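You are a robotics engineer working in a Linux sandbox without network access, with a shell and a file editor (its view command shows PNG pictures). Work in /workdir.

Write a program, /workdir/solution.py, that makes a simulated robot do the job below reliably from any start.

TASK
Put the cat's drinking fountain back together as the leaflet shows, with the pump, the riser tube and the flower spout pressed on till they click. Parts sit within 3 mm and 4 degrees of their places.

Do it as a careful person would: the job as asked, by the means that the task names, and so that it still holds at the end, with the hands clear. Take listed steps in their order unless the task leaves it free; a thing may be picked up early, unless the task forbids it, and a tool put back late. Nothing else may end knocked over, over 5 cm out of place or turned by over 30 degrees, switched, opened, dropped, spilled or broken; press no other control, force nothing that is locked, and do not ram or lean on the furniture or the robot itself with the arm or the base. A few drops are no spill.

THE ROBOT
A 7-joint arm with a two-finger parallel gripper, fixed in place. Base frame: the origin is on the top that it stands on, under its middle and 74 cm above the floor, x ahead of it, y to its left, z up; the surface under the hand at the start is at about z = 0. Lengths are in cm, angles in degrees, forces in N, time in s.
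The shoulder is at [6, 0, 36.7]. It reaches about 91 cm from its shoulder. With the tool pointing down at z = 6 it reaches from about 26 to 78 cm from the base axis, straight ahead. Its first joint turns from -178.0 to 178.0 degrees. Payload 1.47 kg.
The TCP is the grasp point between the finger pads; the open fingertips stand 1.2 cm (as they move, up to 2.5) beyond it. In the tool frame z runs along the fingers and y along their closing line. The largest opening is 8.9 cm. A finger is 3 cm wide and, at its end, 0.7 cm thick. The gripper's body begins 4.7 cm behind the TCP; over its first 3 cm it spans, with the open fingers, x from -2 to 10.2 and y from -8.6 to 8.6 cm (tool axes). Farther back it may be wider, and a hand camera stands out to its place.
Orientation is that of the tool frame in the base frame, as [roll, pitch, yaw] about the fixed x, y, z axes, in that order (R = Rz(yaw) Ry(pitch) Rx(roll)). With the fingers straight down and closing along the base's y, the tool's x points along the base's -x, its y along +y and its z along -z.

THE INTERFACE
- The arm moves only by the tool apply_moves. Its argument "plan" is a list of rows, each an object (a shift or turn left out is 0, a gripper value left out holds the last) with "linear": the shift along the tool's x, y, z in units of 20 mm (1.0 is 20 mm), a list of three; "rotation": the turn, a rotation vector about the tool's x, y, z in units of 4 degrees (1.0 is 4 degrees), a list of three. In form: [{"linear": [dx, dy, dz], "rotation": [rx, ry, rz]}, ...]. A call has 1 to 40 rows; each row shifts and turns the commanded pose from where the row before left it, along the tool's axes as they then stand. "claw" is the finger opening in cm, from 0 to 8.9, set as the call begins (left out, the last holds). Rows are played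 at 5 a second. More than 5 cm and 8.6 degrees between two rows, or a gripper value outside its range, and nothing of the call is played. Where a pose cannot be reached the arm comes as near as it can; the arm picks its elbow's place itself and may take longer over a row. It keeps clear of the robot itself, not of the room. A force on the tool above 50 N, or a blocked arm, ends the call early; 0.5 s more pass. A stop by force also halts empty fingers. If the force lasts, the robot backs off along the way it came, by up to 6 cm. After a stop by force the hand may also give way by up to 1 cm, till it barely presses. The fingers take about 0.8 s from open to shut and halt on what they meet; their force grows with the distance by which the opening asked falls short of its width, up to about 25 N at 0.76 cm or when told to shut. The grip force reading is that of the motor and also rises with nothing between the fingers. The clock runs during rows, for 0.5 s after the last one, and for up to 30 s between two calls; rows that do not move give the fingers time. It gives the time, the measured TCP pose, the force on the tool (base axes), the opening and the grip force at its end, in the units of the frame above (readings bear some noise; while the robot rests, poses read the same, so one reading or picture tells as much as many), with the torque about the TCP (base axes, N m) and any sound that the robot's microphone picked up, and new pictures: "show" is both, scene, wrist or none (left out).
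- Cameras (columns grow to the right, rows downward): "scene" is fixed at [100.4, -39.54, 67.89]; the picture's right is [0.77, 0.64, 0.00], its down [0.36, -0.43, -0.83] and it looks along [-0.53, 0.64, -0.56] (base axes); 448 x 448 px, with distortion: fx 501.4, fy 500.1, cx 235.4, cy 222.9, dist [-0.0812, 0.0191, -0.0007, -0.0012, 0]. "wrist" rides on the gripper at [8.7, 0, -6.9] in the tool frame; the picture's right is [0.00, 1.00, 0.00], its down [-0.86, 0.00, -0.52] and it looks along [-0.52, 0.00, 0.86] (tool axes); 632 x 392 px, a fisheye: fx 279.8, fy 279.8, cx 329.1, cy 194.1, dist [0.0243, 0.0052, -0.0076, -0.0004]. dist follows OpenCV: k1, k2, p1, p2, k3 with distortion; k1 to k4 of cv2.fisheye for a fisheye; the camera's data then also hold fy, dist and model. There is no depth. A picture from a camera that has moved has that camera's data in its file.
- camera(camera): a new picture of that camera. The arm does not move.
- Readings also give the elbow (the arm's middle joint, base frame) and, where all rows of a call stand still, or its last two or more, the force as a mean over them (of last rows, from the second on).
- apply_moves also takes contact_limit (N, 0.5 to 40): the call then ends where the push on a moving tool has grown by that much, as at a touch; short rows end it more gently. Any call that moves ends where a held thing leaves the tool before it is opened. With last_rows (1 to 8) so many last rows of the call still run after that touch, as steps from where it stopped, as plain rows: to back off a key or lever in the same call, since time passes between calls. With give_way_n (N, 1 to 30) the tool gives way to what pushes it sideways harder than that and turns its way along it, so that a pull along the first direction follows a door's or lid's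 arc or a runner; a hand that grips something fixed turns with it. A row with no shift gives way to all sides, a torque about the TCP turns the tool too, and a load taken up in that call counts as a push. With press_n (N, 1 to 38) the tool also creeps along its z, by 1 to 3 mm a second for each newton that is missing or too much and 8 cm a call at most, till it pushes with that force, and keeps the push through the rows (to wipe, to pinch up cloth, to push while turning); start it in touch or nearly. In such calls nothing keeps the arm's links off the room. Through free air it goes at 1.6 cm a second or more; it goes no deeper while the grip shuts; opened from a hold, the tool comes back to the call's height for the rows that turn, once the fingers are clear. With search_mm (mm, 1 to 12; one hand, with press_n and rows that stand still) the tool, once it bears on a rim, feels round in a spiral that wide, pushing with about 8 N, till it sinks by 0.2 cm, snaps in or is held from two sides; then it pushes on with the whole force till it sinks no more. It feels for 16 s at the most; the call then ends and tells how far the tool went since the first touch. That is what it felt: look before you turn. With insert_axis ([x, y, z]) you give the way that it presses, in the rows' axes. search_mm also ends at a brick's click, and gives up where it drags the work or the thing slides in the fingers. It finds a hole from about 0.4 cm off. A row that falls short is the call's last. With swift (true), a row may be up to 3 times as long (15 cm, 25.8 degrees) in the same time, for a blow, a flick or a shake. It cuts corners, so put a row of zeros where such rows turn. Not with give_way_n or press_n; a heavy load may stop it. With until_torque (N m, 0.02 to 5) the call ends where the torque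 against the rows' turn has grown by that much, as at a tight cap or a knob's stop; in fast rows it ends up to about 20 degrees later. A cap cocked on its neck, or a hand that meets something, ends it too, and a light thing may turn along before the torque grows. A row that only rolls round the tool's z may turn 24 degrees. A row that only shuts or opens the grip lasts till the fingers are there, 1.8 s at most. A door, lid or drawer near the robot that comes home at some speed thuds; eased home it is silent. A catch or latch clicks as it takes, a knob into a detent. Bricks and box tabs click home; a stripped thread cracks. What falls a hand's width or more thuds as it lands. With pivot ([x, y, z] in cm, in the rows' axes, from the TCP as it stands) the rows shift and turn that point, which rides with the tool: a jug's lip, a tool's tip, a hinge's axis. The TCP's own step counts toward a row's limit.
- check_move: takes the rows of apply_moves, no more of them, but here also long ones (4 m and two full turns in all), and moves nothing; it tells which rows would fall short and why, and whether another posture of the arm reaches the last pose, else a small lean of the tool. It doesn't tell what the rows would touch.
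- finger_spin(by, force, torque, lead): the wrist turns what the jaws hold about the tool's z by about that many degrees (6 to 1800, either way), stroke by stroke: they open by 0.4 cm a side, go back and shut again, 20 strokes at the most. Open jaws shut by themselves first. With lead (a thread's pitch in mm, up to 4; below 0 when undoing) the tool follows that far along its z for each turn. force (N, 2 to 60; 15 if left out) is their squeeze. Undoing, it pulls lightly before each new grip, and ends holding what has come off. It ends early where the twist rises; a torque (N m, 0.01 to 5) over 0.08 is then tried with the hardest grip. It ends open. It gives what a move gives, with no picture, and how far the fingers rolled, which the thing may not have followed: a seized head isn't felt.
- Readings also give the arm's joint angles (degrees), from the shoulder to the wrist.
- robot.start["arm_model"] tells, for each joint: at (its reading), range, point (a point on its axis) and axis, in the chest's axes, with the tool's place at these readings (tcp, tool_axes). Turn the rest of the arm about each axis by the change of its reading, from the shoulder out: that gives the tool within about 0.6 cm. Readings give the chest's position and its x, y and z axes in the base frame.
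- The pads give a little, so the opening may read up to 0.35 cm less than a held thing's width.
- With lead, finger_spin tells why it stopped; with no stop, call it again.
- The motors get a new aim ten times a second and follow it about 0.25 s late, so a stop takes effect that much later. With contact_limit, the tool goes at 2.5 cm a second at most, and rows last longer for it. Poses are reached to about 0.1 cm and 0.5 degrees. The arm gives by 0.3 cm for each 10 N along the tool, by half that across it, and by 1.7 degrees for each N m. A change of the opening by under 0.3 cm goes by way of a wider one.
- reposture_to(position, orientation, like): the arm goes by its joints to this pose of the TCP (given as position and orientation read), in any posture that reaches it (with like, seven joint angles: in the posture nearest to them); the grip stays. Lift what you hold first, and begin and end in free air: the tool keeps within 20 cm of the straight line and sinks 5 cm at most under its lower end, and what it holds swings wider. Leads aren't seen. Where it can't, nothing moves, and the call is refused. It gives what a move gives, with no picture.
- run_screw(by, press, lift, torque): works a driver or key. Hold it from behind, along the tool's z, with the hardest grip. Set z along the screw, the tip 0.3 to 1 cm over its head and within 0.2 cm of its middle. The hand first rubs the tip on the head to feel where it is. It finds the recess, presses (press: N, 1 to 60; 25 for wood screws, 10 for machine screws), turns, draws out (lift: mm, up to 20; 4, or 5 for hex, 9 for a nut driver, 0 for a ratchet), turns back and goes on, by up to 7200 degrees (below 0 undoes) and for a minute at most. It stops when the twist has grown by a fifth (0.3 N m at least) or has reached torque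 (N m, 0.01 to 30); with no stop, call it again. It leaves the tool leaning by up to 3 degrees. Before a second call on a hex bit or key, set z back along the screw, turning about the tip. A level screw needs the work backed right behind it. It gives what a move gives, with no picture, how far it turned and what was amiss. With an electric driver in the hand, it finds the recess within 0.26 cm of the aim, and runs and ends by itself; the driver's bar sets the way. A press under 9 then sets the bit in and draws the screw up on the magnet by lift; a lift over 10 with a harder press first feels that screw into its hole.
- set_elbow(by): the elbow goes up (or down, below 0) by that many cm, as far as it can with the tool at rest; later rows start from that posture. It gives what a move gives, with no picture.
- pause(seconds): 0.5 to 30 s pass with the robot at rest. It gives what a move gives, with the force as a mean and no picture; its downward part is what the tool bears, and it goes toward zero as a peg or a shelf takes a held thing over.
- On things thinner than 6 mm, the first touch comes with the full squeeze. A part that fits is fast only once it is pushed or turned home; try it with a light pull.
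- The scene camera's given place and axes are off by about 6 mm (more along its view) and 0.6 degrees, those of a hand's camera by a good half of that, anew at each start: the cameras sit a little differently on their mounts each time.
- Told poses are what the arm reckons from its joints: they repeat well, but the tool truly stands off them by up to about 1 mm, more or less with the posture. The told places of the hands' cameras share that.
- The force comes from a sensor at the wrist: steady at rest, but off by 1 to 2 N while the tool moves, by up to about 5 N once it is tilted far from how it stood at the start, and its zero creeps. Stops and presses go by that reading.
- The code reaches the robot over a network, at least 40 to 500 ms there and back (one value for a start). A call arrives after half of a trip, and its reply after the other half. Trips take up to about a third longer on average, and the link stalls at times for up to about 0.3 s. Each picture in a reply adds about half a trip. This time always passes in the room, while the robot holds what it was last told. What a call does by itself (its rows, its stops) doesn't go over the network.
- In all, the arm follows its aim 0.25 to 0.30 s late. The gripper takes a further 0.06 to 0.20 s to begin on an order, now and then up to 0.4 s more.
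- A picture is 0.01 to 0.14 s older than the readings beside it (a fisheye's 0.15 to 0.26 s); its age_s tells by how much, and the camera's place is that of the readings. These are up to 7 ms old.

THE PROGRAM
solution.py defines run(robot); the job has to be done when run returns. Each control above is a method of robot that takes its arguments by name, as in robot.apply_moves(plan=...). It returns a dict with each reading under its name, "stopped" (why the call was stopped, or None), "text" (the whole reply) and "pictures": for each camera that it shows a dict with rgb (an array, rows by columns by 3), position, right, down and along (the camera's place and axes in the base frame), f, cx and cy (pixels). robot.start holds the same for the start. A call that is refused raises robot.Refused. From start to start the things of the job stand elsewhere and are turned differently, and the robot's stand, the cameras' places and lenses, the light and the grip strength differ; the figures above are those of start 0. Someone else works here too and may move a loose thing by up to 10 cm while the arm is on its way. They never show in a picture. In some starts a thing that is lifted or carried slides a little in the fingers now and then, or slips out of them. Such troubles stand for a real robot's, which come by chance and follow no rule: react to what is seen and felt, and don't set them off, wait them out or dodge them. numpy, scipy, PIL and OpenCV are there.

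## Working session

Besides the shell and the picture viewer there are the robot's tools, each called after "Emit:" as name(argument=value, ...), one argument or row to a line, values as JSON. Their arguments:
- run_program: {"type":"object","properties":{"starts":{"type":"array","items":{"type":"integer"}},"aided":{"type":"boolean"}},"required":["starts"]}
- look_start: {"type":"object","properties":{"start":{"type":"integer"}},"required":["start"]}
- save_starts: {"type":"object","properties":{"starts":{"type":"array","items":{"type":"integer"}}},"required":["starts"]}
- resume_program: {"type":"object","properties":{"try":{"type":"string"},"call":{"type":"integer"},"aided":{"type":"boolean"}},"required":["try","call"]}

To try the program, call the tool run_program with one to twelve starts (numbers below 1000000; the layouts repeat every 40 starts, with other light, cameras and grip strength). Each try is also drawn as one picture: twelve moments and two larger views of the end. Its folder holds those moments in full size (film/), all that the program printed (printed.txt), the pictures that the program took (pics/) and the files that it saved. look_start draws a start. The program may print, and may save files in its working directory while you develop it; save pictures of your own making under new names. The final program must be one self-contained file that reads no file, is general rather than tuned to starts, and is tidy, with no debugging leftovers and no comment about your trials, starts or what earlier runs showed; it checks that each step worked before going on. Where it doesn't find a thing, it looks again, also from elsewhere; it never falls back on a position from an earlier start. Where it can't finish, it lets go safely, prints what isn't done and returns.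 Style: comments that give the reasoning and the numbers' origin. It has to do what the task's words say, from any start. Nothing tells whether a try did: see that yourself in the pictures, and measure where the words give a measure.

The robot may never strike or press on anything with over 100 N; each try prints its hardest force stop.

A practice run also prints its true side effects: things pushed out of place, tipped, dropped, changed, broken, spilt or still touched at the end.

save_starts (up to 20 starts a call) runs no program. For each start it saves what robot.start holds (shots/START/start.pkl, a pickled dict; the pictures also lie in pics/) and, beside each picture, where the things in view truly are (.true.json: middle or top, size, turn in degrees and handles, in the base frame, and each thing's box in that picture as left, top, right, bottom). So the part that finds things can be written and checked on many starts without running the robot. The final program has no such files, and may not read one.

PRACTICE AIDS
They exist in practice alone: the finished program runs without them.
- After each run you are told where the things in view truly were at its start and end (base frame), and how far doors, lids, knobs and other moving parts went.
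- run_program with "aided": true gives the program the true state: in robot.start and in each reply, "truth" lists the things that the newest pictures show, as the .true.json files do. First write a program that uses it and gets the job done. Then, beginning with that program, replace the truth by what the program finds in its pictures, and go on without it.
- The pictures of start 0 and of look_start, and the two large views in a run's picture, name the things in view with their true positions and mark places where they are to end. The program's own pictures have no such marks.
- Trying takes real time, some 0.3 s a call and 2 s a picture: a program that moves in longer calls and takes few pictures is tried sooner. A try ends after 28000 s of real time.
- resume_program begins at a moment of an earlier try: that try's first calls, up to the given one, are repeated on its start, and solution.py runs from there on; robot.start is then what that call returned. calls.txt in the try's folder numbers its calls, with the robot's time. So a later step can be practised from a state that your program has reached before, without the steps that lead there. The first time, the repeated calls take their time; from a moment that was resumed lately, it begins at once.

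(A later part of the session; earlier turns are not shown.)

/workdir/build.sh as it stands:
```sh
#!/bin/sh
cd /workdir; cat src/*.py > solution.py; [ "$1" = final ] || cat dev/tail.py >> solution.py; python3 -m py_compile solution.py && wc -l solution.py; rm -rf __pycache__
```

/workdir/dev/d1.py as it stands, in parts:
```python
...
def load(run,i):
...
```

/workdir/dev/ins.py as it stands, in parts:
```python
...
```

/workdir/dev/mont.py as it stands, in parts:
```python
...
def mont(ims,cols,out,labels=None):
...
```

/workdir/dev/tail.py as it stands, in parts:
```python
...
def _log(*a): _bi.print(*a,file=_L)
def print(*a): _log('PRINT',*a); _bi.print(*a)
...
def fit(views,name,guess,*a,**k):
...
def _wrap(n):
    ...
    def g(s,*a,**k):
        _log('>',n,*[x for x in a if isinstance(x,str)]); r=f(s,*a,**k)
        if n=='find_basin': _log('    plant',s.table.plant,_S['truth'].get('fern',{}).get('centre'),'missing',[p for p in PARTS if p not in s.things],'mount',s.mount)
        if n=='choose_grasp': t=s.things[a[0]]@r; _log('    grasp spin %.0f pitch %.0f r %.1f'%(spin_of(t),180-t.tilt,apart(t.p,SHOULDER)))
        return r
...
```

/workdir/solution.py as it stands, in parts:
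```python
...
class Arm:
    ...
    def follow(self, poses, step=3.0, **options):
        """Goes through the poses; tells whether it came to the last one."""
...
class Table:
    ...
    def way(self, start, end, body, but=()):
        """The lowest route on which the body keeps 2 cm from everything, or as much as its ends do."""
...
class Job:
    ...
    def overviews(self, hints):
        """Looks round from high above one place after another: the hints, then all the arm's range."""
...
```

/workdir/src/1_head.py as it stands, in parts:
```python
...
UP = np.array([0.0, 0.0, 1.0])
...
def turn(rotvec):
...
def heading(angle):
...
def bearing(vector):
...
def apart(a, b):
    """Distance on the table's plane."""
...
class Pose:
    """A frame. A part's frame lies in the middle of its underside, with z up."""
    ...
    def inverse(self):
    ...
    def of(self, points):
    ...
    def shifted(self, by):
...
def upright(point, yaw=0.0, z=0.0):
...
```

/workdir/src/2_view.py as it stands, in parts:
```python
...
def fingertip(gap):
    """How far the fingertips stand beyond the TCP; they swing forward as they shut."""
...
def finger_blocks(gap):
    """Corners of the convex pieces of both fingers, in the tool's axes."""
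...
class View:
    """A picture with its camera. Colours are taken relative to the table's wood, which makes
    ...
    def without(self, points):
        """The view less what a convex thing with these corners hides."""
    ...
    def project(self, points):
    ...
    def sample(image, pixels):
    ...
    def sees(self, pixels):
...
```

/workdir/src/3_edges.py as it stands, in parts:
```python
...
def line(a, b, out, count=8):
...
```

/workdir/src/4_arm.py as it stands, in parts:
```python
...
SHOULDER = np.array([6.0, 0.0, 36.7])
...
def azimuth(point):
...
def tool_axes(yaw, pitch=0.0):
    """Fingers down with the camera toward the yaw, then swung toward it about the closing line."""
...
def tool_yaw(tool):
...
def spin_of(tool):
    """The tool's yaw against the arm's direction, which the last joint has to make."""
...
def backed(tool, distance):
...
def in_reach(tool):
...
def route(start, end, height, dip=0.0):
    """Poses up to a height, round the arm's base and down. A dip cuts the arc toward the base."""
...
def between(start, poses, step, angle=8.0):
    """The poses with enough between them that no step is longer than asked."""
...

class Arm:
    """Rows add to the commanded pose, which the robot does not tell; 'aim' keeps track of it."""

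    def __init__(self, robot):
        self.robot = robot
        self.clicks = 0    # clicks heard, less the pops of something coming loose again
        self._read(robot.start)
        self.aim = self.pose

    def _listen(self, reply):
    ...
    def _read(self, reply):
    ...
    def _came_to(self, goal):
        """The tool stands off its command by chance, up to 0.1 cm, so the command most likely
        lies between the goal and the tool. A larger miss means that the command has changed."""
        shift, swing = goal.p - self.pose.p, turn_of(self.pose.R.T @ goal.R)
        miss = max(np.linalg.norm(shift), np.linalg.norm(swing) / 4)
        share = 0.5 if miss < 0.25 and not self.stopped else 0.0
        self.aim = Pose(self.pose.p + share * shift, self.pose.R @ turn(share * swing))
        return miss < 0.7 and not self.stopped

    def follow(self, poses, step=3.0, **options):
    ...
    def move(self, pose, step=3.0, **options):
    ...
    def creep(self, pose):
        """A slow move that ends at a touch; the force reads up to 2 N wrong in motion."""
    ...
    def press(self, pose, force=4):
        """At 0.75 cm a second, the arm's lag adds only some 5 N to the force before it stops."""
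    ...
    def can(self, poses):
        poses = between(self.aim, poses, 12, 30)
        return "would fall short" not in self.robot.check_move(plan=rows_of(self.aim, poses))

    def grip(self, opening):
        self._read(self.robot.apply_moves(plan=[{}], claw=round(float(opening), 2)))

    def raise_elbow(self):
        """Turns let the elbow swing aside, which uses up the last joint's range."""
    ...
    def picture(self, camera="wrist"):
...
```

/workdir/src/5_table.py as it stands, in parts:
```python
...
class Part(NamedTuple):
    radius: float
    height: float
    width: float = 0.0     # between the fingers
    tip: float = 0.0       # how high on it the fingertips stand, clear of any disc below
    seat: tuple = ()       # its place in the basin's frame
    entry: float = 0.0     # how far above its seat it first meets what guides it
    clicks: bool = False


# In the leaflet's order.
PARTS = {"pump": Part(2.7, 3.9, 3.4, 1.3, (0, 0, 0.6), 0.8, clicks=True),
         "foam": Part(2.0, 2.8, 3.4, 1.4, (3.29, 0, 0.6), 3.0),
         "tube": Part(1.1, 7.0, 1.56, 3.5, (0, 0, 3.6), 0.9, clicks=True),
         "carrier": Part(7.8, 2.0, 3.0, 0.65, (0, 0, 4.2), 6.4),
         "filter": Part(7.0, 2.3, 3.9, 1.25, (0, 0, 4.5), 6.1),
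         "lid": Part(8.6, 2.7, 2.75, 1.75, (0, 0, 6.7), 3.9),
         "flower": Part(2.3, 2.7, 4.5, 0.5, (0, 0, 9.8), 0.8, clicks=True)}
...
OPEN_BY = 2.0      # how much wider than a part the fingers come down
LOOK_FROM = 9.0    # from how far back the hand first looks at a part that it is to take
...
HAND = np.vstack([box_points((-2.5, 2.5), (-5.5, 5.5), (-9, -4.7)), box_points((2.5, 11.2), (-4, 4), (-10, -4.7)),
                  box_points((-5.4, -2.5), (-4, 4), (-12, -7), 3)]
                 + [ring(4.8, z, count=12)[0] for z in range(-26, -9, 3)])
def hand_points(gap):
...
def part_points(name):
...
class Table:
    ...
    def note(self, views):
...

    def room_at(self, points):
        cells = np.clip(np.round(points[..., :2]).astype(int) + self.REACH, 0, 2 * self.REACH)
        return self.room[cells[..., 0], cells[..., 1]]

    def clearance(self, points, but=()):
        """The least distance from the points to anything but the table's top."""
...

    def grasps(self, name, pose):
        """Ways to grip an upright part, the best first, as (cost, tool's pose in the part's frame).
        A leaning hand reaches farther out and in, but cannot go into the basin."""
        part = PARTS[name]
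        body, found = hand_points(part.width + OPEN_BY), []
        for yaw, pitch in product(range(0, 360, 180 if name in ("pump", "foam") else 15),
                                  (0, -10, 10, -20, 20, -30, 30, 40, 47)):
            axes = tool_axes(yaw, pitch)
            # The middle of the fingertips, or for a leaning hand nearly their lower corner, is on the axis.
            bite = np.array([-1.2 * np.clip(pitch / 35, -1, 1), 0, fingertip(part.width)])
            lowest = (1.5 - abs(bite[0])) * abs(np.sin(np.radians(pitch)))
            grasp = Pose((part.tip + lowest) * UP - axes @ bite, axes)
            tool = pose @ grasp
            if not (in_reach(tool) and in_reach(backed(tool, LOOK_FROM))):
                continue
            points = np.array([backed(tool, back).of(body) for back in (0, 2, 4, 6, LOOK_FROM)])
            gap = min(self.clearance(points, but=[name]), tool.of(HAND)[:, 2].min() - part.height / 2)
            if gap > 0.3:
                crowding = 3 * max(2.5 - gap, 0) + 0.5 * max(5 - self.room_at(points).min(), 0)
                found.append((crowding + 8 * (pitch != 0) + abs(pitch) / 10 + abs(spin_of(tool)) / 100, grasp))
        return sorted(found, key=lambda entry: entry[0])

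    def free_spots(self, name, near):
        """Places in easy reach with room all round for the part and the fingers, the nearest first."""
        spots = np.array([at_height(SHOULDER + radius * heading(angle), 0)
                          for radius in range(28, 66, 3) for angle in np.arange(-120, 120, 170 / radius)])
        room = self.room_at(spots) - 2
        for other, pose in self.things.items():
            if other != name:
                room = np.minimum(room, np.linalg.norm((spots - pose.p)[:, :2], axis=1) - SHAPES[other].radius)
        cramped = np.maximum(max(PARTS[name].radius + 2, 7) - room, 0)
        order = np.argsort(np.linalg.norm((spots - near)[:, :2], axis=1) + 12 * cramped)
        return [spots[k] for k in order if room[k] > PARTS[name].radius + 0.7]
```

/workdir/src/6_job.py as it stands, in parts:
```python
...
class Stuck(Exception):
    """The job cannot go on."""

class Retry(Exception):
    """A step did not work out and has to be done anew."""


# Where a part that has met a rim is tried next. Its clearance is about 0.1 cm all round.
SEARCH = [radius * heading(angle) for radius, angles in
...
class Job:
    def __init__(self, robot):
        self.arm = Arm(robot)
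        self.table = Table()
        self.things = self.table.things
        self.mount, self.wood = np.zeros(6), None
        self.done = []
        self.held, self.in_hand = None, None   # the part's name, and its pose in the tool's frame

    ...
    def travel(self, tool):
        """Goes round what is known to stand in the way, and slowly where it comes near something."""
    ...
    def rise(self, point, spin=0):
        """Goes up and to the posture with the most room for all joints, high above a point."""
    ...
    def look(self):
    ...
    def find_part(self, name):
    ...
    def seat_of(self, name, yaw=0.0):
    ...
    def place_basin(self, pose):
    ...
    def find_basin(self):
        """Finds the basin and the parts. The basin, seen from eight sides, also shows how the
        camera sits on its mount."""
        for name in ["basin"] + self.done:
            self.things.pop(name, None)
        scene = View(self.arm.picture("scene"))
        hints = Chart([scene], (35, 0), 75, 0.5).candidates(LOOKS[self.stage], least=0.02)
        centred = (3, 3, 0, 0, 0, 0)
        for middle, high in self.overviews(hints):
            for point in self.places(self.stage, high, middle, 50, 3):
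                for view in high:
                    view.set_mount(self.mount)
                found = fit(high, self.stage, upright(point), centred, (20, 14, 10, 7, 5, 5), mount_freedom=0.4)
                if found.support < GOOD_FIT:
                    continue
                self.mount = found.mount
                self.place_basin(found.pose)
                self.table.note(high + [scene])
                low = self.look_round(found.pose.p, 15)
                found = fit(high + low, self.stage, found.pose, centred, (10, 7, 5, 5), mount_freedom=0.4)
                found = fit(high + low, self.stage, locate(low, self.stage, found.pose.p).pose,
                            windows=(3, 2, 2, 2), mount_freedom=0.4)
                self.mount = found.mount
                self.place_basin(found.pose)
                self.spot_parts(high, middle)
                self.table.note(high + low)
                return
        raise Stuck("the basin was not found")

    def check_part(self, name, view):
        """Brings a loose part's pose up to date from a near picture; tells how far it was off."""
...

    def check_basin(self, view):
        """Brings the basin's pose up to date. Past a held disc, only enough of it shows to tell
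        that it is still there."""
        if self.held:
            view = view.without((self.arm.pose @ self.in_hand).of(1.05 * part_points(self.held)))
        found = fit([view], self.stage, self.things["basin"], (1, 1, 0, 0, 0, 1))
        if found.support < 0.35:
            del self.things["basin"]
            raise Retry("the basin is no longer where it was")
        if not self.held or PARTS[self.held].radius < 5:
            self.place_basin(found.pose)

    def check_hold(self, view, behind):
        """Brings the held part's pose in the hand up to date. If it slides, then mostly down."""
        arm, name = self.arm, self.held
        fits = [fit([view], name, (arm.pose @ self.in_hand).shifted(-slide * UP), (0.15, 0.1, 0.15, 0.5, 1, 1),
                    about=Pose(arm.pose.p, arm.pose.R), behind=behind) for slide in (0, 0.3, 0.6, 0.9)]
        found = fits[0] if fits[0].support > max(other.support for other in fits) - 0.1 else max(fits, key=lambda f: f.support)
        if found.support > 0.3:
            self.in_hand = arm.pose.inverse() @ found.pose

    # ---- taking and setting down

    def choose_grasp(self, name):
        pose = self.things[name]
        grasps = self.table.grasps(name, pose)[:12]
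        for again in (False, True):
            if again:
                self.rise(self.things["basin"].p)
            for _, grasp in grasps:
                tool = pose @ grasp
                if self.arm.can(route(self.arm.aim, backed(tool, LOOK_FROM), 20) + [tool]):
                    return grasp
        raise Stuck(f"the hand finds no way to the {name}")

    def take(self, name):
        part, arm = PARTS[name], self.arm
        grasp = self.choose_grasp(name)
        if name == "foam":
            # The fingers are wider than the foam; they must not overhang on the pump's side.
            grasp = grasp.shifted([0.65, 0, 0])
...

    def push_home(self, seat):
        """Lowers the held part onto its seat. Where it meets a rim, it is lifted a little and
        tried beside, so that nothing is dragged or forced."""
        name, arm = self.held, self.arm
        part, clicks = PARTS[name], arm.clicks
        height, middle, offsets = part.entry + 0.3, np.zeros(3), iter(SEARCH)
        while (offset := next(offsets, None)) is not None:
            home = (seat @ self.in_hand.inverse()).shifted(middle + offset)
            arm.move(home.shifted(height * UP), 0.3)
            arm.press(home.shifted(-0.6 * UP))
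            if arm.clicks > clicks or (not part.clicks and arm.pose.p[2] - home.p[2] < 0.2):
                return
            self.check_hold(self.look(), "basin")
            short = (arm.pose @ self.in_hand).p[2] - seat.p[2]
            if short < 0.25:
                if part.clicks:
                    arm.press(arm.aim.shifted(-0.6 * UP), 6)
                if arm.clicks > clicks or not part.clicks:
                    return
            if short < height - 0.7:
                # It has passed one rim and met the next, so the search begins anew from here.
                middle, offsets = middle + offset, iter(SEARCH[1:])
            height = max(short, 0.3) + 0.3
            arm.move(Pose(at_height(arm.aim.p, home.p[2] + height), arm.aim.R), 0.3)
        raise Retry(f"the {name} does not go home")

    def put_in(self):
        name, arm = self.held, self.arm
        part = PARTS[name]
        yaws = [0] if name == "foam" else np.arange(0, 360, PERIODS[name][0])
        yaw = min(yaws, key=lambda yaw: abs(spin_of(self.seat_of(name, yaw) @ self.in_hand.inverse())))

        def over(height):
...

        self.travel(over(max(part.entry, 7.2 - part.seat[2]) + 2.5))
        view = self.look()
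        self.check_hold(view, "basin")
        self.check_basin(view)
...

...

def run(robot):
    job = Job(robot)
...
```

```bash
cd /workdir && python3 - <<'E'
def sub(f,a,b,n=1):
    s=open(f).read(); assert s.count(a)>=1,(f,a); open(f,'w').write(s.replace(a,b,n))
# arm: slips, check_move length
sub('src/4_arm.py','''class Arm:''','''class Retry(Exception):
    """A step did not work out and has to be done anew."""


class Arm:''')
sub('src/4_arm.py','''        self._read(robot.start)
        self.aim = self.pose
''','''        self.held_gap = 0  # the opening at which the fingers took hold of something
        self._read(robot.start)
        self.aim = self.pose
''')
sub('src/4_arm.py','''        return miss < 0.7 and not self.stopped
''','''        if self.gap < self.held_gap - 0.6:
            self.held_gap = 0
            raise Retry("the part slipped out of the fingers")
        return miss < 0.7 and not self.stopped
''')
sub('src/4_arm.py','''        poses = between(self.aim, poses, 12, 30)
''','''        poses = between(self.aim, poses[::-4][::-1], 12, 35)[:40]
''')
sub('src/4_arm.py','''claw=round(float(opening), 2)))
''','''claw=round(float(opening), 2)))
        self.held_gap = 0 if opening else self.gap
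''')
s=open('src/5_table.py').read()
a=s.index('    def grasps('); b=s.index('    def free_spots')
s=s[:a]+'''    def grasps(self, name, pose):
        """Ways to grip a part across its axis, the best first. A leaning hand reaches farther out
        and in, and can stand up a part that lies, but cannot go into the basin."""
        part, found = PARTS[name], []
        for yaw, pitch in product(range(0, 360, 90 if part.depth else 15), (0, -10, 10, -20, 20, -30, 30, 40, 50, 60)):
            across = bool(part.depth and yaw % 180)
            width, direct = part.depth if across else part.width, not across and pitch == 0
            tip = 0.3 if part.depth and not direct else part.tip
            # The middle of the fingertips, or for a leaning hand nearly their lower corner, is on the axis.
            bite = np.array([-1.2 * np.clip(pitch / 35, -1, 1), 0, fingertip(width)])
            lowest = (1.5 - abs(bite[0])) * abs(np.sin(np.radians(pitch)))
            axes = tool_axes(yaw, pitch)
            tool = pose @ Pose((tip + lowest) * UP - axes @ bite, axes)
            if abs(tool.R[2, 1]) > 0.1 or tool.tilt < 115:
                continue
            tool = tool.shifted(max(0.25 - tool.of(np.vstack(finger_blocks(width)))[:, 2].min(), 0) * UP)
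            if not (in_reach(tool) and in_reach(backed(tool, LOOK_FROM))):
                continue
            body = hand_points(width + OPEN_BY)
            points = np.array([backed(tool, back).of(body) for back in (0, 2, 4, 6, LOOK_FROM)])
            gap = min(self.clearance(points, but=[name]), tool.of(HAND)[:, 2].min() - 0.5)
            if gap > 0.3:
                crowding = 3 * max(2.5 - gap, 0) + 0.5 * max(5 - self.room_at(points).min(), 0)
                cost = crowding + 8 * (not direct) + abs(pitch) / 10 + abs(spin_of(tool)) / 100
                found.append(Grasp(cost, pose.inverse() @ tool, width, direct))
        return sorted(found, key=lambda grasp: grasp.cost)

'''+s[b:]
s=s.replace('''    clicks: bool = False
''','''    clicks: bool = False
    depth: float = 0.0     # for a box, its size along the fingers' width


class Grasp(NamedTuple):
    cost: float
    tool: Pose             # in the part's frame
    width: float
    direct: bool           # whether the part can go into the basin when held like this
''').replace('0.8, clicks=True),\n         "foam"','0.8, clicks=True, depth=4.0),\n         "foam"').replace('(3.29, 0, 0.6), 3.0)','(3.31, 0, 0.6), 3.0, depth=1.8)')
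open('src/5_table.py','w').write(s)
s=open('src/6_job.py').read()
s=s.replace('''class Retry(Exception):
    """A step did not work out and has to be done anew."""


''','')
a=s.index('    def check_basin('); b=s.index('    def push_home')
s=s[:a]+'''    def check_basin(self, view):
        """Brings the basin's pose up to date. Past a held disc, only enough of it shows to tell
        that it is still there."""
        if self.held:
            view = view.without((self.arm.pose @ self.in_hand).of(1.05 * part_points(self.held)))
        found = fit([view], self.stage, self.things["basin"], (1, 1, 0, 0, 0, 1))
        self.basin_known = found.support > 0.35
        if not self.basin_known:
            raise Retry("the basin is no longer where it was")
        if not self.held or not PARTS[self.held].disc:
            self.place_basin(found.pose)

    def check_hold(self, behind):
        """Brings the held part's pose in the hand up to date, and gives the picture. A part slides
        straight down; only a disc is large enough to show more than that in one picture."""
        view, pose = self.look(), self.arm.pose @ self.in_hand
        freedom = (0.1, 0.1, 0.3, 1, 1, 1) if PARTS[self.held].disc else (0, 0, 0.3, 0, 0, 0)
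        fits = [fit([view], self.held, pose.shifted(-slide * UP), freedom, behind=behind)
                for slide in (0, 0.3, 0.6, 0.9)]
        best = max(found.support for found in fits)
        if best > 0.25:
            self.in_hand = self.arm.pose.inverse() @ next(found.pose for found in fits if found.support > best - 0.1)
        return view

    # ---- taking and setting down

    def choose_grasp(self, name):
        pose = self.things[name]
        grasps = self.table.grasps(name, pose)[:15]
        for again in (False, True):
            if again:
                self.rise(self.things["basin"].p)
            for grasp in grasps:
                tool = pose @ grasp.tool
                if self.arm.can(route(self.arm.aim, backed(tool, LOOK_FROM), 20) + [tool]):
                    return grasp
        raise Stuck(f"the hand finds no way to the {name}")

    def take(self, name):
        """Takes a part and lifts it; tells whether it can go into the basin as it is held."""
        part, arm = PARTS[name], self.arm
        _, grip, width, direct = self.choose_grasp(name)
        if name == "foam" and direct:
            # The fingers are wider than the foam and must overhang away from the pump. Either
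            # side of the foam may face the pump: take the one that spares the wrist a long turn.
            if abs(spin_of(self.seat_of(name) @ grip)) > 90:
                flip = upright((0, 0), 180)
                self.things[name], grip = self.things[name] @ flip, flip @ grip
            grip = grip.shifted([0.65, 0, 0])
        arm.grip(width + OPEN_BY)
        self.travel(backed(self.things[name] @ grip, LOOK_FROM))
        for back in (LOOK_FROM, part.height - part.tip + 1.5, 0):
            if back < LOOK_FROM and not arm.creep(backed(self.things[name] @ grip, back)):
                raise Retry(f"the hand met something on its way to the {name}")
            if self.check_part(name, self.look()) > (1.5 if back else 0.4):
                raise Retry(f"the {name} was moved")
        arm.grip(0)
        if abs(arm.gap - width) > 0.4:
            raise Retry(f"the fingers shut to {arm.gap} cm, which is not the {name}'s width")
        # The fingers have pushed the part into their middle and turned it square to them.
        self.held = name
        self.in_hand = Pose(arm.pose.inverse().of(self.things.pop(name).p) * [1, 0, 1], grip.R.T)
        arm.move(arm.aim.shifted(3 * UP), 1)
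        self.check_hold("wood")
        return direct

    def release(self):
        self.arm.grip(self.arm.gap + 0.9)
        self.held = None

    def set_aside(self):
        """Stands the held part on a free spot, from where it can be taken straight from above."""
        name, arm = self.held, self.arm
        for spot, spin in product(self.table.free_spots(name, arm.aim.p)[:60], (0, -45, 45, -90, 90)):
            pose = upright(spot, azimuth(spot) + spin - tool_yaw(self.in_hand.inverse()))
            tool = pose @ self.in_hand.inverse()
            points = np.array([backed(tool, back).of(hand_points(arm.gap + 1)) for back in (0, 4, LOOK_FROM)])
            if in_reach(tool) and self.table.clearance(points) > 1:
                grasps = self.table.grasps(name, pose)
                if grasps and grasps[0].cost < 6:
                    break
        else:
            raise Stuck(f"there is no free spot for the {name}")
        self.travel(tool.shifted(2.5 * UP))
        self.check_hold("wood")
        arm.press((pose @ self.in_hand.inverse()).shifted(-0.5 * UP), 3)
        if (arm.pose @ self.in_hand).p[2] > 0.8:
            self.table.block(spot)
            raise Retry(f"the {name} met something where it was to stand")
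        self.release()
        self.things[name] = pose
        arm.move(backed(arm.aim, 5), 1.5)

    # ---- putting in

'''+s[b:]
s=s.replace('self.check_hold(self.look(), "basin")','self.check_hold("basin")')
a=s.index('        self.travel(over(max('); b=s.index('def run(')
s=s[:a]+'''        clear = over(max(part.entry, 7.2 - part.seat[2]) + 2.5)
        # A disc would hide the basin, so the hand first looks from beside it.
        aside = 9 * clear.R[:, 1] * np.sign((arm.aim.p - clear.p) @ clear.R[:, 1])
        self.travel(clear.shifted(aside * part.disc))
        self.check_basin(self.check_hold("basin"))
        if part.disc:
            arm.move(clear)
        if not arm.creep(over(part.entry + 1.2)):
            raise Retry(f"the {name} met something above its place")
        self.check_hold("basin")
        self.push_home(self.seat_of(name, yaw))
        self.release()
        arm.move(backed(arm.aim, max(17 - arm.aim.p[2], 5)), 1.5)
        view = self.look()
        found = fit([view], name, self.seat_of(name, yaw), (0.1, 0.1, 0.3, 2, 2, 3), behind="basin")
        self.done.append(name)
        if name != "flower":
            self.check_basin(view)

    def back_off(self):
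        """Gets the hand clear after a step that failed."""
        arm = self.arm
        if self.held and arm.held_gap:
            arm.creep(arm.aim.shifted(max(12 - (arm.aim @ self.in_hand).p[2], 2) * UP))
        else:
            self.held = None
            if arm.gap < 1 or arm.held_gap:
                arm.grip(arm.gap + OPEN_BY)
            arm.move(backed(arm.aim, 6), 1.5)

    def install(self, name):
        failed = False
        for _ in range(10):
            try:
                if failed:
                    self.back_off()
                if self.held:
                    self.set_aside()
                if not self.basin_known:
                    self.find_basin()
                if name not in self.things:
                    self.find_part(name)
                if name not in self.done and self.take(name):
                    self.put_in()
                if name in self.done:
                    return
                failed = False
            except Retry as trouble:
                print(trouble)
                failed = True
        raise Stuck(f"the {name} could not be put in")


'''+s[b:]
s=s.replace('''        self.done = []
''','''        self.basin_known, self.done = False, []
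''').replace('''                self.table.note(high + low)
''','''                self.table.note(high + low)
                self.basin_known = True
''')
open('src/6_job.py','w').write(s)
sub('src/5_table.py','''    depth: float = 0.0     # for a box, its size along the fingers' width
''','''    depth: float = 0.0     # for a box, its size along the fingers' width

    @property
    def disc(self):
        return self.radius > 5
''')
sub('src/5_table.py','''    def room_at(''','''    def block(self, point):
        """Something unseen stands here."""
        self.room = np.minimum(self.room, np.linalg.norm(self.xy - point[:2], axis=-1) - 3)

    def room_at(''')
sub('dev/tail.py',"t=s.things[a[0]]@r; _log('    grasp spin %.0f pitch %.0f r %.1f'%(spin_of(t),180-t.tilt,apart(t.p,SHOULDER)))","t=s.things[a[0]]@r.tool; _log('    grasp spin %.0f pitch %.0f r %.1f cost %.1f'%(spin_of(t),180-t.tilt,apart(t.p,SHOULDER),r.cost),r.width,r.direct)")
E
./build.sh; ./lg 014 3 "> take carrier" 45 | cut -c1-150 | grep -v -E "^ fit|^ #.* check"
```

```text
1229 solution.py
> take carrier
> choose_grasp carrier
 grasp spin -38 pitch 47 r 68.7
 #119 apply 1 {'claw': 5.0} t 228.9 [41.68, 12.17, 17.03] F [0.2, 0.0, -0.2] T [0.0, 0.03, -0.01] gap 4.96
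 #120 apply 16 t 233.0 [65.95, 21.05, 9.5] F [0.1, -0.2, 0.1] T [0.02, 0.01, 0.01] gap 4.96
 #121 set_e 0 {'by': 30} t 235.4 [65.99, 21.14, 9.61] F [0.4, 0.1, 0.1] T [-0.01, 0.04, -0.04] gap 4.96 out of reach, approached as far as the arm can
 #123 apply 15 {'cl': 4} t 240.0 [70.3, 18.92, 5.32] F [0.3, 0.0, 0.1] T [0.0, 0.03, -0.02] gap 4.96
 #125 apply 8 {'cl': 4} t 243.2 [72.3, 18.18, 3.48] F [0.2, 0.0, 0.2] T [0.01, 0.03, -0.02] gap 4.96
 #127 apply 1 {'claw': 0.0} t 245.4 [72.29, 18.18, 3.48] F [0.3, 0.2, 0.6] T [0.02, 0.0, -0.02] gap 2.88
 #129 apply 5 t 248.1 [70.22, 19.04, 5.5] F [0.2, -0.2, -0.3] T [0.03, 0.05, 0.0] gap 2.88
 hold carrier [0.94, 0.94, 0.53, 0.44] moved [0. -0.01 0.01] [-0.46 -0.01 -0.29] err [-0.02 -0. 0.01] yaw 0.9 tilt 0.6/0 p47
> set_aside
 #131 apply 5 t 250.9 [66.71, 17.5, 6.01] F [0.5, 0.2, -0.1] T [0.01, 0.08, -0.05] gap 2.88
 hold carrier [0.93, 0.93, 0.55, 0.44] moved [-0. -0.04 0.02] [-0.16 -0.08 -0.07] err [-0. 0. 0.] yaw 0.4 tilt 0.3/0 p48
 #133 apply 22 {'cl': 3} t 256.4 [66.7, 17.55, 3.6] F [0.3, 0.2, 1.3] T [-0.08, 0.11, -0.04] gap 2.88 STOP19
> release
 #134 apply 1 {'claw': 3.9} t 257.8 [66.69, 17.54, 3.6] F [0.4, 0.3, 0.4] T [-0.01, 0.06, -0.06] gap 3.92
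 #135 apply 6 t 259.9 [63.25, 18.89, 7.0] F [0.4, -0.2, 0.4] T [0.04, 0.07, -0.01] gap 3.92
> take carrier
> choose_grasp carrier
 grasp spin 67 pitch 0 r 64.0
 #137 apply 1 {'claw': 5.0} t 262.1 [63.25, 18.88, 6.99] F [0.2, -0.1, -0.1] T [0.01, -0.01, 0.0] gap 5.04
 #138 apply 19 t 268.0 [67.69, 17.06, 12.11] F [0.3, -0.1, 0.0] T [0.0, 0.05, -0.01] gap 5.04
 #139 set_e 0 {'by': 30} t 269.8 [67.69, 17.05, 12.08] F [0.3, -0.3, -0.2] T [0.03, 0.05, -0.01] gap 5.04 out of reach, approached as far as the arm c
 #141 apply 15 {'cl': 4} t 274.4 [67.56, 17.24, 6.05] F [-0.2, -0.3, -0.2] T [0.03, -0.02, -0.01] gap 5.04
 #143 apply 8 {'cl': 4} t 277.6 [67.6, 17.19, 3.16] F [0.0, -0.1, -0.3] T [0.01, 0.01, -0.01] gap 5.04
 #145 apply 1 {'claw': 0.0} t 280.2 [67.6, 17.19, 3.16] F [0.1, -0.2, 0.1] T [-0.02, 0.01, 0.0] gap 3.0
 #147 apply 5 t 282.9 [67.61, 17.15, 6.16] F [0.0, -0.1, -0.5] T [0.01, 0.01, -0.01] gap 3.0
 hold carrier [0.96, 0.96, 0.23, 0.2] moved [0.02 -0.02 0.04] [-0.08 0.21 -0.03] err [-0.06 0.04 -0.04] yaw 0.6 tilt 0.2/0 p53
> put_in
 #149 apply 17 t 288.2 [41.68, 12.1, 16.29] F [0.0, -0.3, -0.7] T [0.03, 0.02, -0.01] gap 3.0
 hold carrier [0.93, 0.93, 0.19, 0.19] moved [-0. 0.03 -0.03] [-0.1 0.02 -0.03] err [-0.07 0.03 0.02] yaw 0.9 tilt 0.1/0 p54
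PRINT the basin is no longer where it was
PRINT Not done: held
```

Emit:
run_program(
  starts=[0,1,3],
  aided=true,
)

```text
start 0: the program ran to its end; ended at 407 s after 236 calls; force stops 0; side effects: none; picture: runs/015_start0/film.png
truly, at the start (base frame, cm): fountain basin middle [38.8, 33.3, 3.6], turned -101.0 degrees; foam block middle [36.6, 19.1, 1.4], turned 85.0 degrees; filter carrier middle [10.0, 39.6, 1.0], turned 0.0 degrees; carbon filter middle [78.1, 28.2, 1.2], turned 9.0 degrees; steel drinking lid middle [60.4, 40.7, 1.4], turned 0.0 degrees; cordless pump middle [38.7, 50.0, 2.0], turned -158.0 degrees; riser tube middle [46.7, 13.8, 3.5], turned 8.0 degrees; flower spout middle [28.6, 16.4, 1.4], turned 37.0 degrees
truly, at the end (base frame, cm): fountain basin middle [38.8, 33.3, 3.6], turned -101.0 degrees; steel drinking lid middle [38.9, 33.4, 8.1], turned 22.0 degrees; flower spout middle [38.8, 33.3, 11.2], turned 79.0 degrees; leaflet middle [36.0, 64.5, 13.3], turned -1.0 degrees
the part slipped out of the fingers

start 1: the program ran to its end; ended at 375 s after 172 calls; force stops 0; side effects: none; picture: runs/015_start1/film.png
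truly, at the start (base frame, cm): fountain basin middle [33.9, -41.7, 3.6], turned -27.0 degrees; foam block middle [29.5, -24.0, 1.4], turned -33.0 degrees; filter carrier middle [64.1, -33.8, 1.0], turned -149.0 degrees; carbon filter middle [-8.5, -29.5, 1.2], turned -177.0 degrees; steel drinking lid middle [10.6, -39.4, 1.4], turned -172.0 degrees; cordless pump middle [28.5, -17.9, 2.0], turned 112.0 degrees; riser tube middle [35.8, -18.6, 3.5], turned -156.0 degrees; flower spout middle [45.5, -20.1, 1.4], turned 48.0 degrees
truly, at the end (base frame, cm): fountain basin middle [33.9, -41.7, 3.6], turned -27.0 degrees; steel drinking lid middle [33.9, -41.7, 8.1], turned -147.0 degrees; flower spout middle [33.9, -41.7, 11.2], turned 19.0 degrees; leaflet middle [35.4, -65.2, 13.3], turned -178.0 degrees; fern middle [74.0, -56.0, 17.0], turned -50.0 degrees

start 3: the program ran to its end; ended at 694 s after 280 calls; force stops 0; side effects: none; picture: runs/015_start3/film.png
truly, at the start (base frame, cm): fountain basin middle [41.7, 12.2, 3.6], turned 53.0 degrees; foam block middle [19.4, -8.5, 1.4], turned 47.0 degrees; filter carrier middle [73.3, 17.8, 1.0], turned -158.0 degrees; carbon filter middle [21.7, -33.2, 1.2], turned -156.0 degrees; steel drinking lid middle [38.1, -18.2, 1.4], turned -135.0 degrees; cordless pump middle [50.5, -4.4, 2.0], turned -144.0 degrees; riser tube middle [52.4, 23.0, 3.5], turned 49.0 degrees; flower spout middle [61.0, 3.6, 1.4], turned -46.0 degrees; leaflet middle [65.9, -22.8, 13.3], turned -129.0 degrees
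truly, at the end (base frame, cm): fountain basin middle [41.7, 12.2, 3.6], turned 53.0 degrees; foam block middle [19.4, -8.5, 1.4], turned 47.0 degrees; filter carrier middle [73.3, 17.8, 1.0], turned -158.0 degrees; carbon filter middle [21.7, -33.2, 1.2], turned -156.0 degrees; steel drinking lid middle [38.1, -18.2, 1.4], turned -135.0 degrees; cordless pump middle [43.1, 0.7, 1.7], turned -137.0 degrees; riser tube middle [52.4, 23.0, 3.5], turned 49.0 degrees; flower spout middle [61.0, 3.6, 1.4], turned -46.0 degrees
the part slipped out of the fingers
the pump is no longer where it was
the pump is no longer where it was
the pump is no longer where it was
Not done: the pump was not found
```

```bash
cd /workdir && python3 dev/ins.py 015; for s in 0 3; do n=$(grep -n "slipped" runs/015_start$s/log.txt | head -1 | cut -d: -f1); sed -n "$((n-9)),$((n+3))p" runs/015_start$s/log.txt | cut -c1-260; echo; done; grep -E "locate pump" runs/015_start3/log.txt | cut -c1-150 | head -8; tail -1 runs/015_start[01]/log.txt
```

```text
0 pump1S foam4 tube1S carr2 |the part slipped out of the fingers| filt2 lid1 flow1S
1 pump1S foam1 tube1S carr2 filt2 lid1 flow1S
3 |the part slipped out of the fingers| |the pump is no longer where it was| |the pump is no longer where it was| |the pump is no longer where it was| |Not done: the pump was not found|
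    fit filter 1 sup 1.00 at [65.9  22.68  0.  ] moved [ 0.07 -0.03  0.  ] [ 0.    0.   -0.09] err [ 0.   -0.02 -0.05] yaw -0.4 tilt 0.0/0
  #155 apply 15 {'contact_limit': 4} t 270.1 [65.83, 22.71, 6.27] F [0.0, -0.7, -0.2] T [0.1, 0.0, 0.0] gap 5.91 J [-7, -4]
  #156 pic 52 wrist
    fit filter 1 sup 0.99 at [65.91 22.69  0.  ] moved [0.01 0.01 0.  ] [ 0.    0.   -0.01] err [ 0.01 -0.01 -0.05] yaw -0.4 tilt 0.0/0
  #157 apply 8 {'contact_limit': 4} t 272.6 [65.9, 22.77, 3.67] F [-0.1, -0.7, -0.2] T [0.11, -0.03, 0.0] gap 5.91 J [-6, -4]
  #158 pic 53 wrist
    fit filter 1 sup 0.95 at [65.91 22.69  0.  ] moved [-0. -0.  0.] [ 0.    0.   -0.39] err [ 0.01 -0.01 -0.05] yaw -0.8 tilt 0.0/0
  #159 apply 1 {'claw': 0.0} t 274.0 [65.9, 22.76, 3.69] F [0.2, -0.6, -0.4] T [0.07, -0.03, 0.01] gap 3.81 J [-6, -4]
  #160 apply 5  t 276.2 [65.82, 22.76, 6.68] F [0.1, -0.5, -0.4] T [0.06, 0.02, 0.0] gap 0.0 J [-6, -4] stopped in row 5: the held thing left the tool; the commanded pose is now the measured one
PRINT the part slipped out of the fingers
> back_off
  #161 apply 1 {'claw': 2.0} t 277.5 [65.82, 22.75, 6.67] F [0.2, -0.6, -0.2] T [0.08, 0.04, 0.0] gap 1.99 J [-6, -4]
  #162 apply 6  t 279.3 [65.8, 22.72, 12.66] F [0.1, -0.7, 0.1] T [0.11, 0.01, 0.0] gap 1.99 J [-7, -3]

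  #31 apply 11 {'contact_limit': 4} t 64.4 [50.36, -4.37, 3.87] F [0.2, -0.1, 0.2] T [0.02, 0.03, 0.0] gap 5.4 J [-23, -70]
  #32 pic 12 wrist
    fit pump 1 sup 0.97 at [50.39 -4.36  0.  ] moved [-0.03  0.    0.  ] [0.   0.   0.02] err [-0.11  0.04 -0.05] yaw 1.2 tilt 0.0/0
  #33 apply 1 {'claw': 0.0} t 66.6 [50.36, -4.37, 3.88] F [-0.2, 0.2, 0.2] T [-0.02, -0.02, 0.0] gap 3.4 J [-23, -70]
  #34 apply 5  t 68.5 [50.32, -4.37, 6.83] F [-0.1, -0.2, -0.6] T [0.03, -0.01, 0.0] gap 3.4 J [-27, -66]
  #35 pic 13 wrist
    hold pump [0.89, 0.89, 0.45, 0.38] moved [0.   0.   0.04] [-0. -0.  0.] err [-0.06  0.05 -0.04] yaw 0.2 tilt 0.1/0
> put_in
  #36 apply 13  t 71.9 [45.52, 5.51, 13.67] F [0.0, -0.1, -0.2] T [-0.01, -0.02, 0.0] gap 0.0 J [-34, -46] stopped in row 9: the held thing left the tool; the commanded pose is now the measured one
PRINT the part slipped out of the fingers
> back_off
  #37 apply 1 {'claw': 2.0} t 73.5 [45.55, 5.46, 13.66] F [0.2, 0.0, 0.0] T [0.01, 0.04, 0.0] gap 2.0 J [-34, -47]
  #38 apply 6  t 75.6 [45.49, 5.46, 19.7] F [-0.1, -0.1, -0.1] T [0.01, 0.0, -0.01] gap 2.0 J [-36, -37]

    locate pump sup 0.94 at [50.6  -4.23  0.  ] from [50.77 -4.38  0.  ] err [ 0.1   0.17 -0.05] yaw 1.4 tilt 0.0/0
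    locate pump sup 0.47 at [43.3   0.35  0.  ] from [43.45  0.59  0.  ] err [ 0.2  -0.35  0.25] yaw 5.8 tilt 0.0/90
    locate pump sup 0.40 at [ 13.31 -64.14   0.  ] from [ 13.8  -63.77   0.  ] err [-29.79 -64.84   0.25] yaw -7.1 tilt 0.0/90
    locate pump sup 0.39 at [ 50.91 -59.47   0.  ] from [ 52.33 -59.02   0.  ] err [  7.81 -60.17   0.25] yaw 43.7 tilt 0.0/90
    locate pump sup 0.24 at [  5.2  -14.73   0.  ] from [  6.32 -14.4    0.  ] err [-37.9  -15.43   0.25] yaw -28.0 tilt 0.0/90
    locate pump sup 0.33 at [ 50.04 -62.48   0.  ] from [ 48.56 -62.64   0.  ] err [  6.94 -63.18   0.25] yaw -4.4 tilt 0.0/90
    locate pump sup 0.33 at [  8.5  -59.28   0.  ] from [ 10.03 -58.88   0.  ] err [-34.6  -59.98   0.25] yaw -17.1 tilt 0.0/90
    locate pump sup 0.44 at [  2.24 -53.25   0.  ] from [  3.01 -52.75   0.  ] err [-40.86 -53.95   0.25] yaw 86.9 tilt 0.0/90tail: option used in invalid context -- 1
```

```bash
cd /workdir && cat > /tmp/p1.py <<'E'
exec(open('/workdir/dev/lib.py').read())
# most side-on, near views of small parts; rectified onto a vertical plane through the axis
ims=[];L=[]
for name in ('tube','flower','pump'):
    c=[]
    for f in glob.glob('/workdir/runs/01[45]_*/p[0-9]*.pkl'):
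        r=pickle.load(open(f,'rb'))
        if 'wrist' not in r['pictures'] or name not in r['things'] or r['things'][name][0][2]>0.1: continue
        pose=Pose(*r['things'][name]); e=np.array(r['pictures']['wrist']['position'])-pose.p-[0,0,2]; d=np.linalg.norm(e)
        if e[2]/d<0.55 and d<26: c.append((d*(0.3+e[2]/d),f))
    n=0
    for _,f in sorted(c):
        r=pickle.load(open(f,'rb')); v=View(r['pictures']['wrist'],r['gap'],r['mount'],r['wood']); pose=Pose(*r['things'][name])
        if not v.sees(v.project(pose.of([[0,0,0],[0,0,PARTS[name].height]]))[None]).all(): continue
        e=v.camera.p-pose.p; u=heading(bearing(e)+90); zs=np.arange(7.6,-0.8,-0.02); xs=np.arange(-3,3,0.02)
        P=pose.p+xs[None,:,None]*u+zs[:,None,None]*UP; im=v.sample(v.rgb,v.project(P)).copy()
        for z in range(8): cv2.line(im,(0,int((7.6-z)/.02)),(25,int((7.6-z)/.02)),(255,0,255),1)
        for x in range(-2,3): cv2.line(im,(int((x+3)/.02),400),(int((x+3)/.02),420),(255,0,255),1)
        ims.append(im); L.append('el %.0f'%np.degrees(np.arcsin((e[2]-2)/np.linalg.norm(e)))); n+=1
        if n==2: break
mont(ims,6,'/tmp/m.png',L)
E
python3 /tmp/p1.py
```

```text
(no output)
```

View /tmp/m.png

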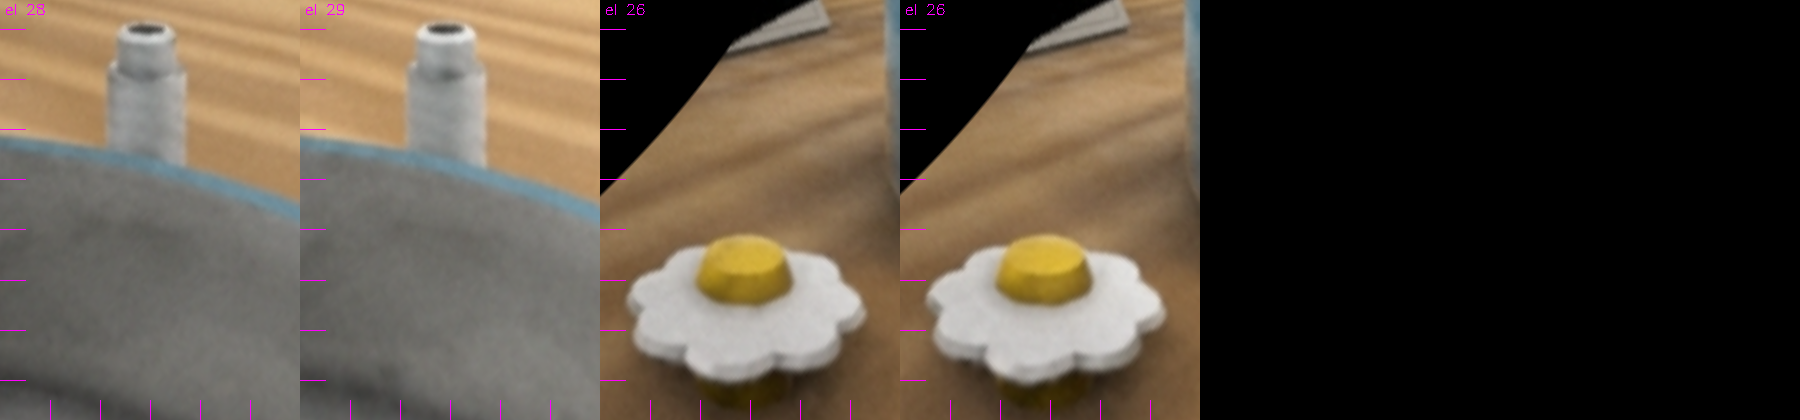

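```bash
cd /workdir && ./build.sh && cat >> solution.py <<'E'
def _exp(robot):
    job=Job(robot); arm=job.arm; rng=np.random.default_rng(int(abs(robot.start['position'][0])*100))
    job.find_basin()
    for name in ('tube','flower','pump','foam','filter'):
        try:
            if name not in job.things: continue
            if not job.take(name): job.set_aside(); job.take(name)
            part=PARTS[name]
            clear=(job.seat_of(name,0)@job.in_hand.inverse()).shifted((max(part.entry,7.2-part.seat[2])+2.5)*UP)
            clear=Pose(clear.p,tool_axes(azimuth(clear.p)))
            poses=between(arm.aim,job.table.way(arm.aim,clear,np.vstack([hand_points(arm.gap),job.in_hand.of(part_points(name))])),3)
            k=int(rng.integers(2,len(poses)+1)); arm.follow(poses[:k]); arm.held_gap=0; job.held=None
            p=arm.aim.p; arm.follow(poses[k:k+4] or poses[-1:],claw=arm.gap+1.0)
            _log('DROP',name,p,'pic',_S['pic']+1)
            next(job.overviews([p]))
        except (Retry,Stuck) as e:
            _log('fail',e); job.held=None; arm.held_gap=0; arm.grip(6); arm.move(backed(arm.aim,8))
_run=_exp
E
```

```text
1229 solution.py
```

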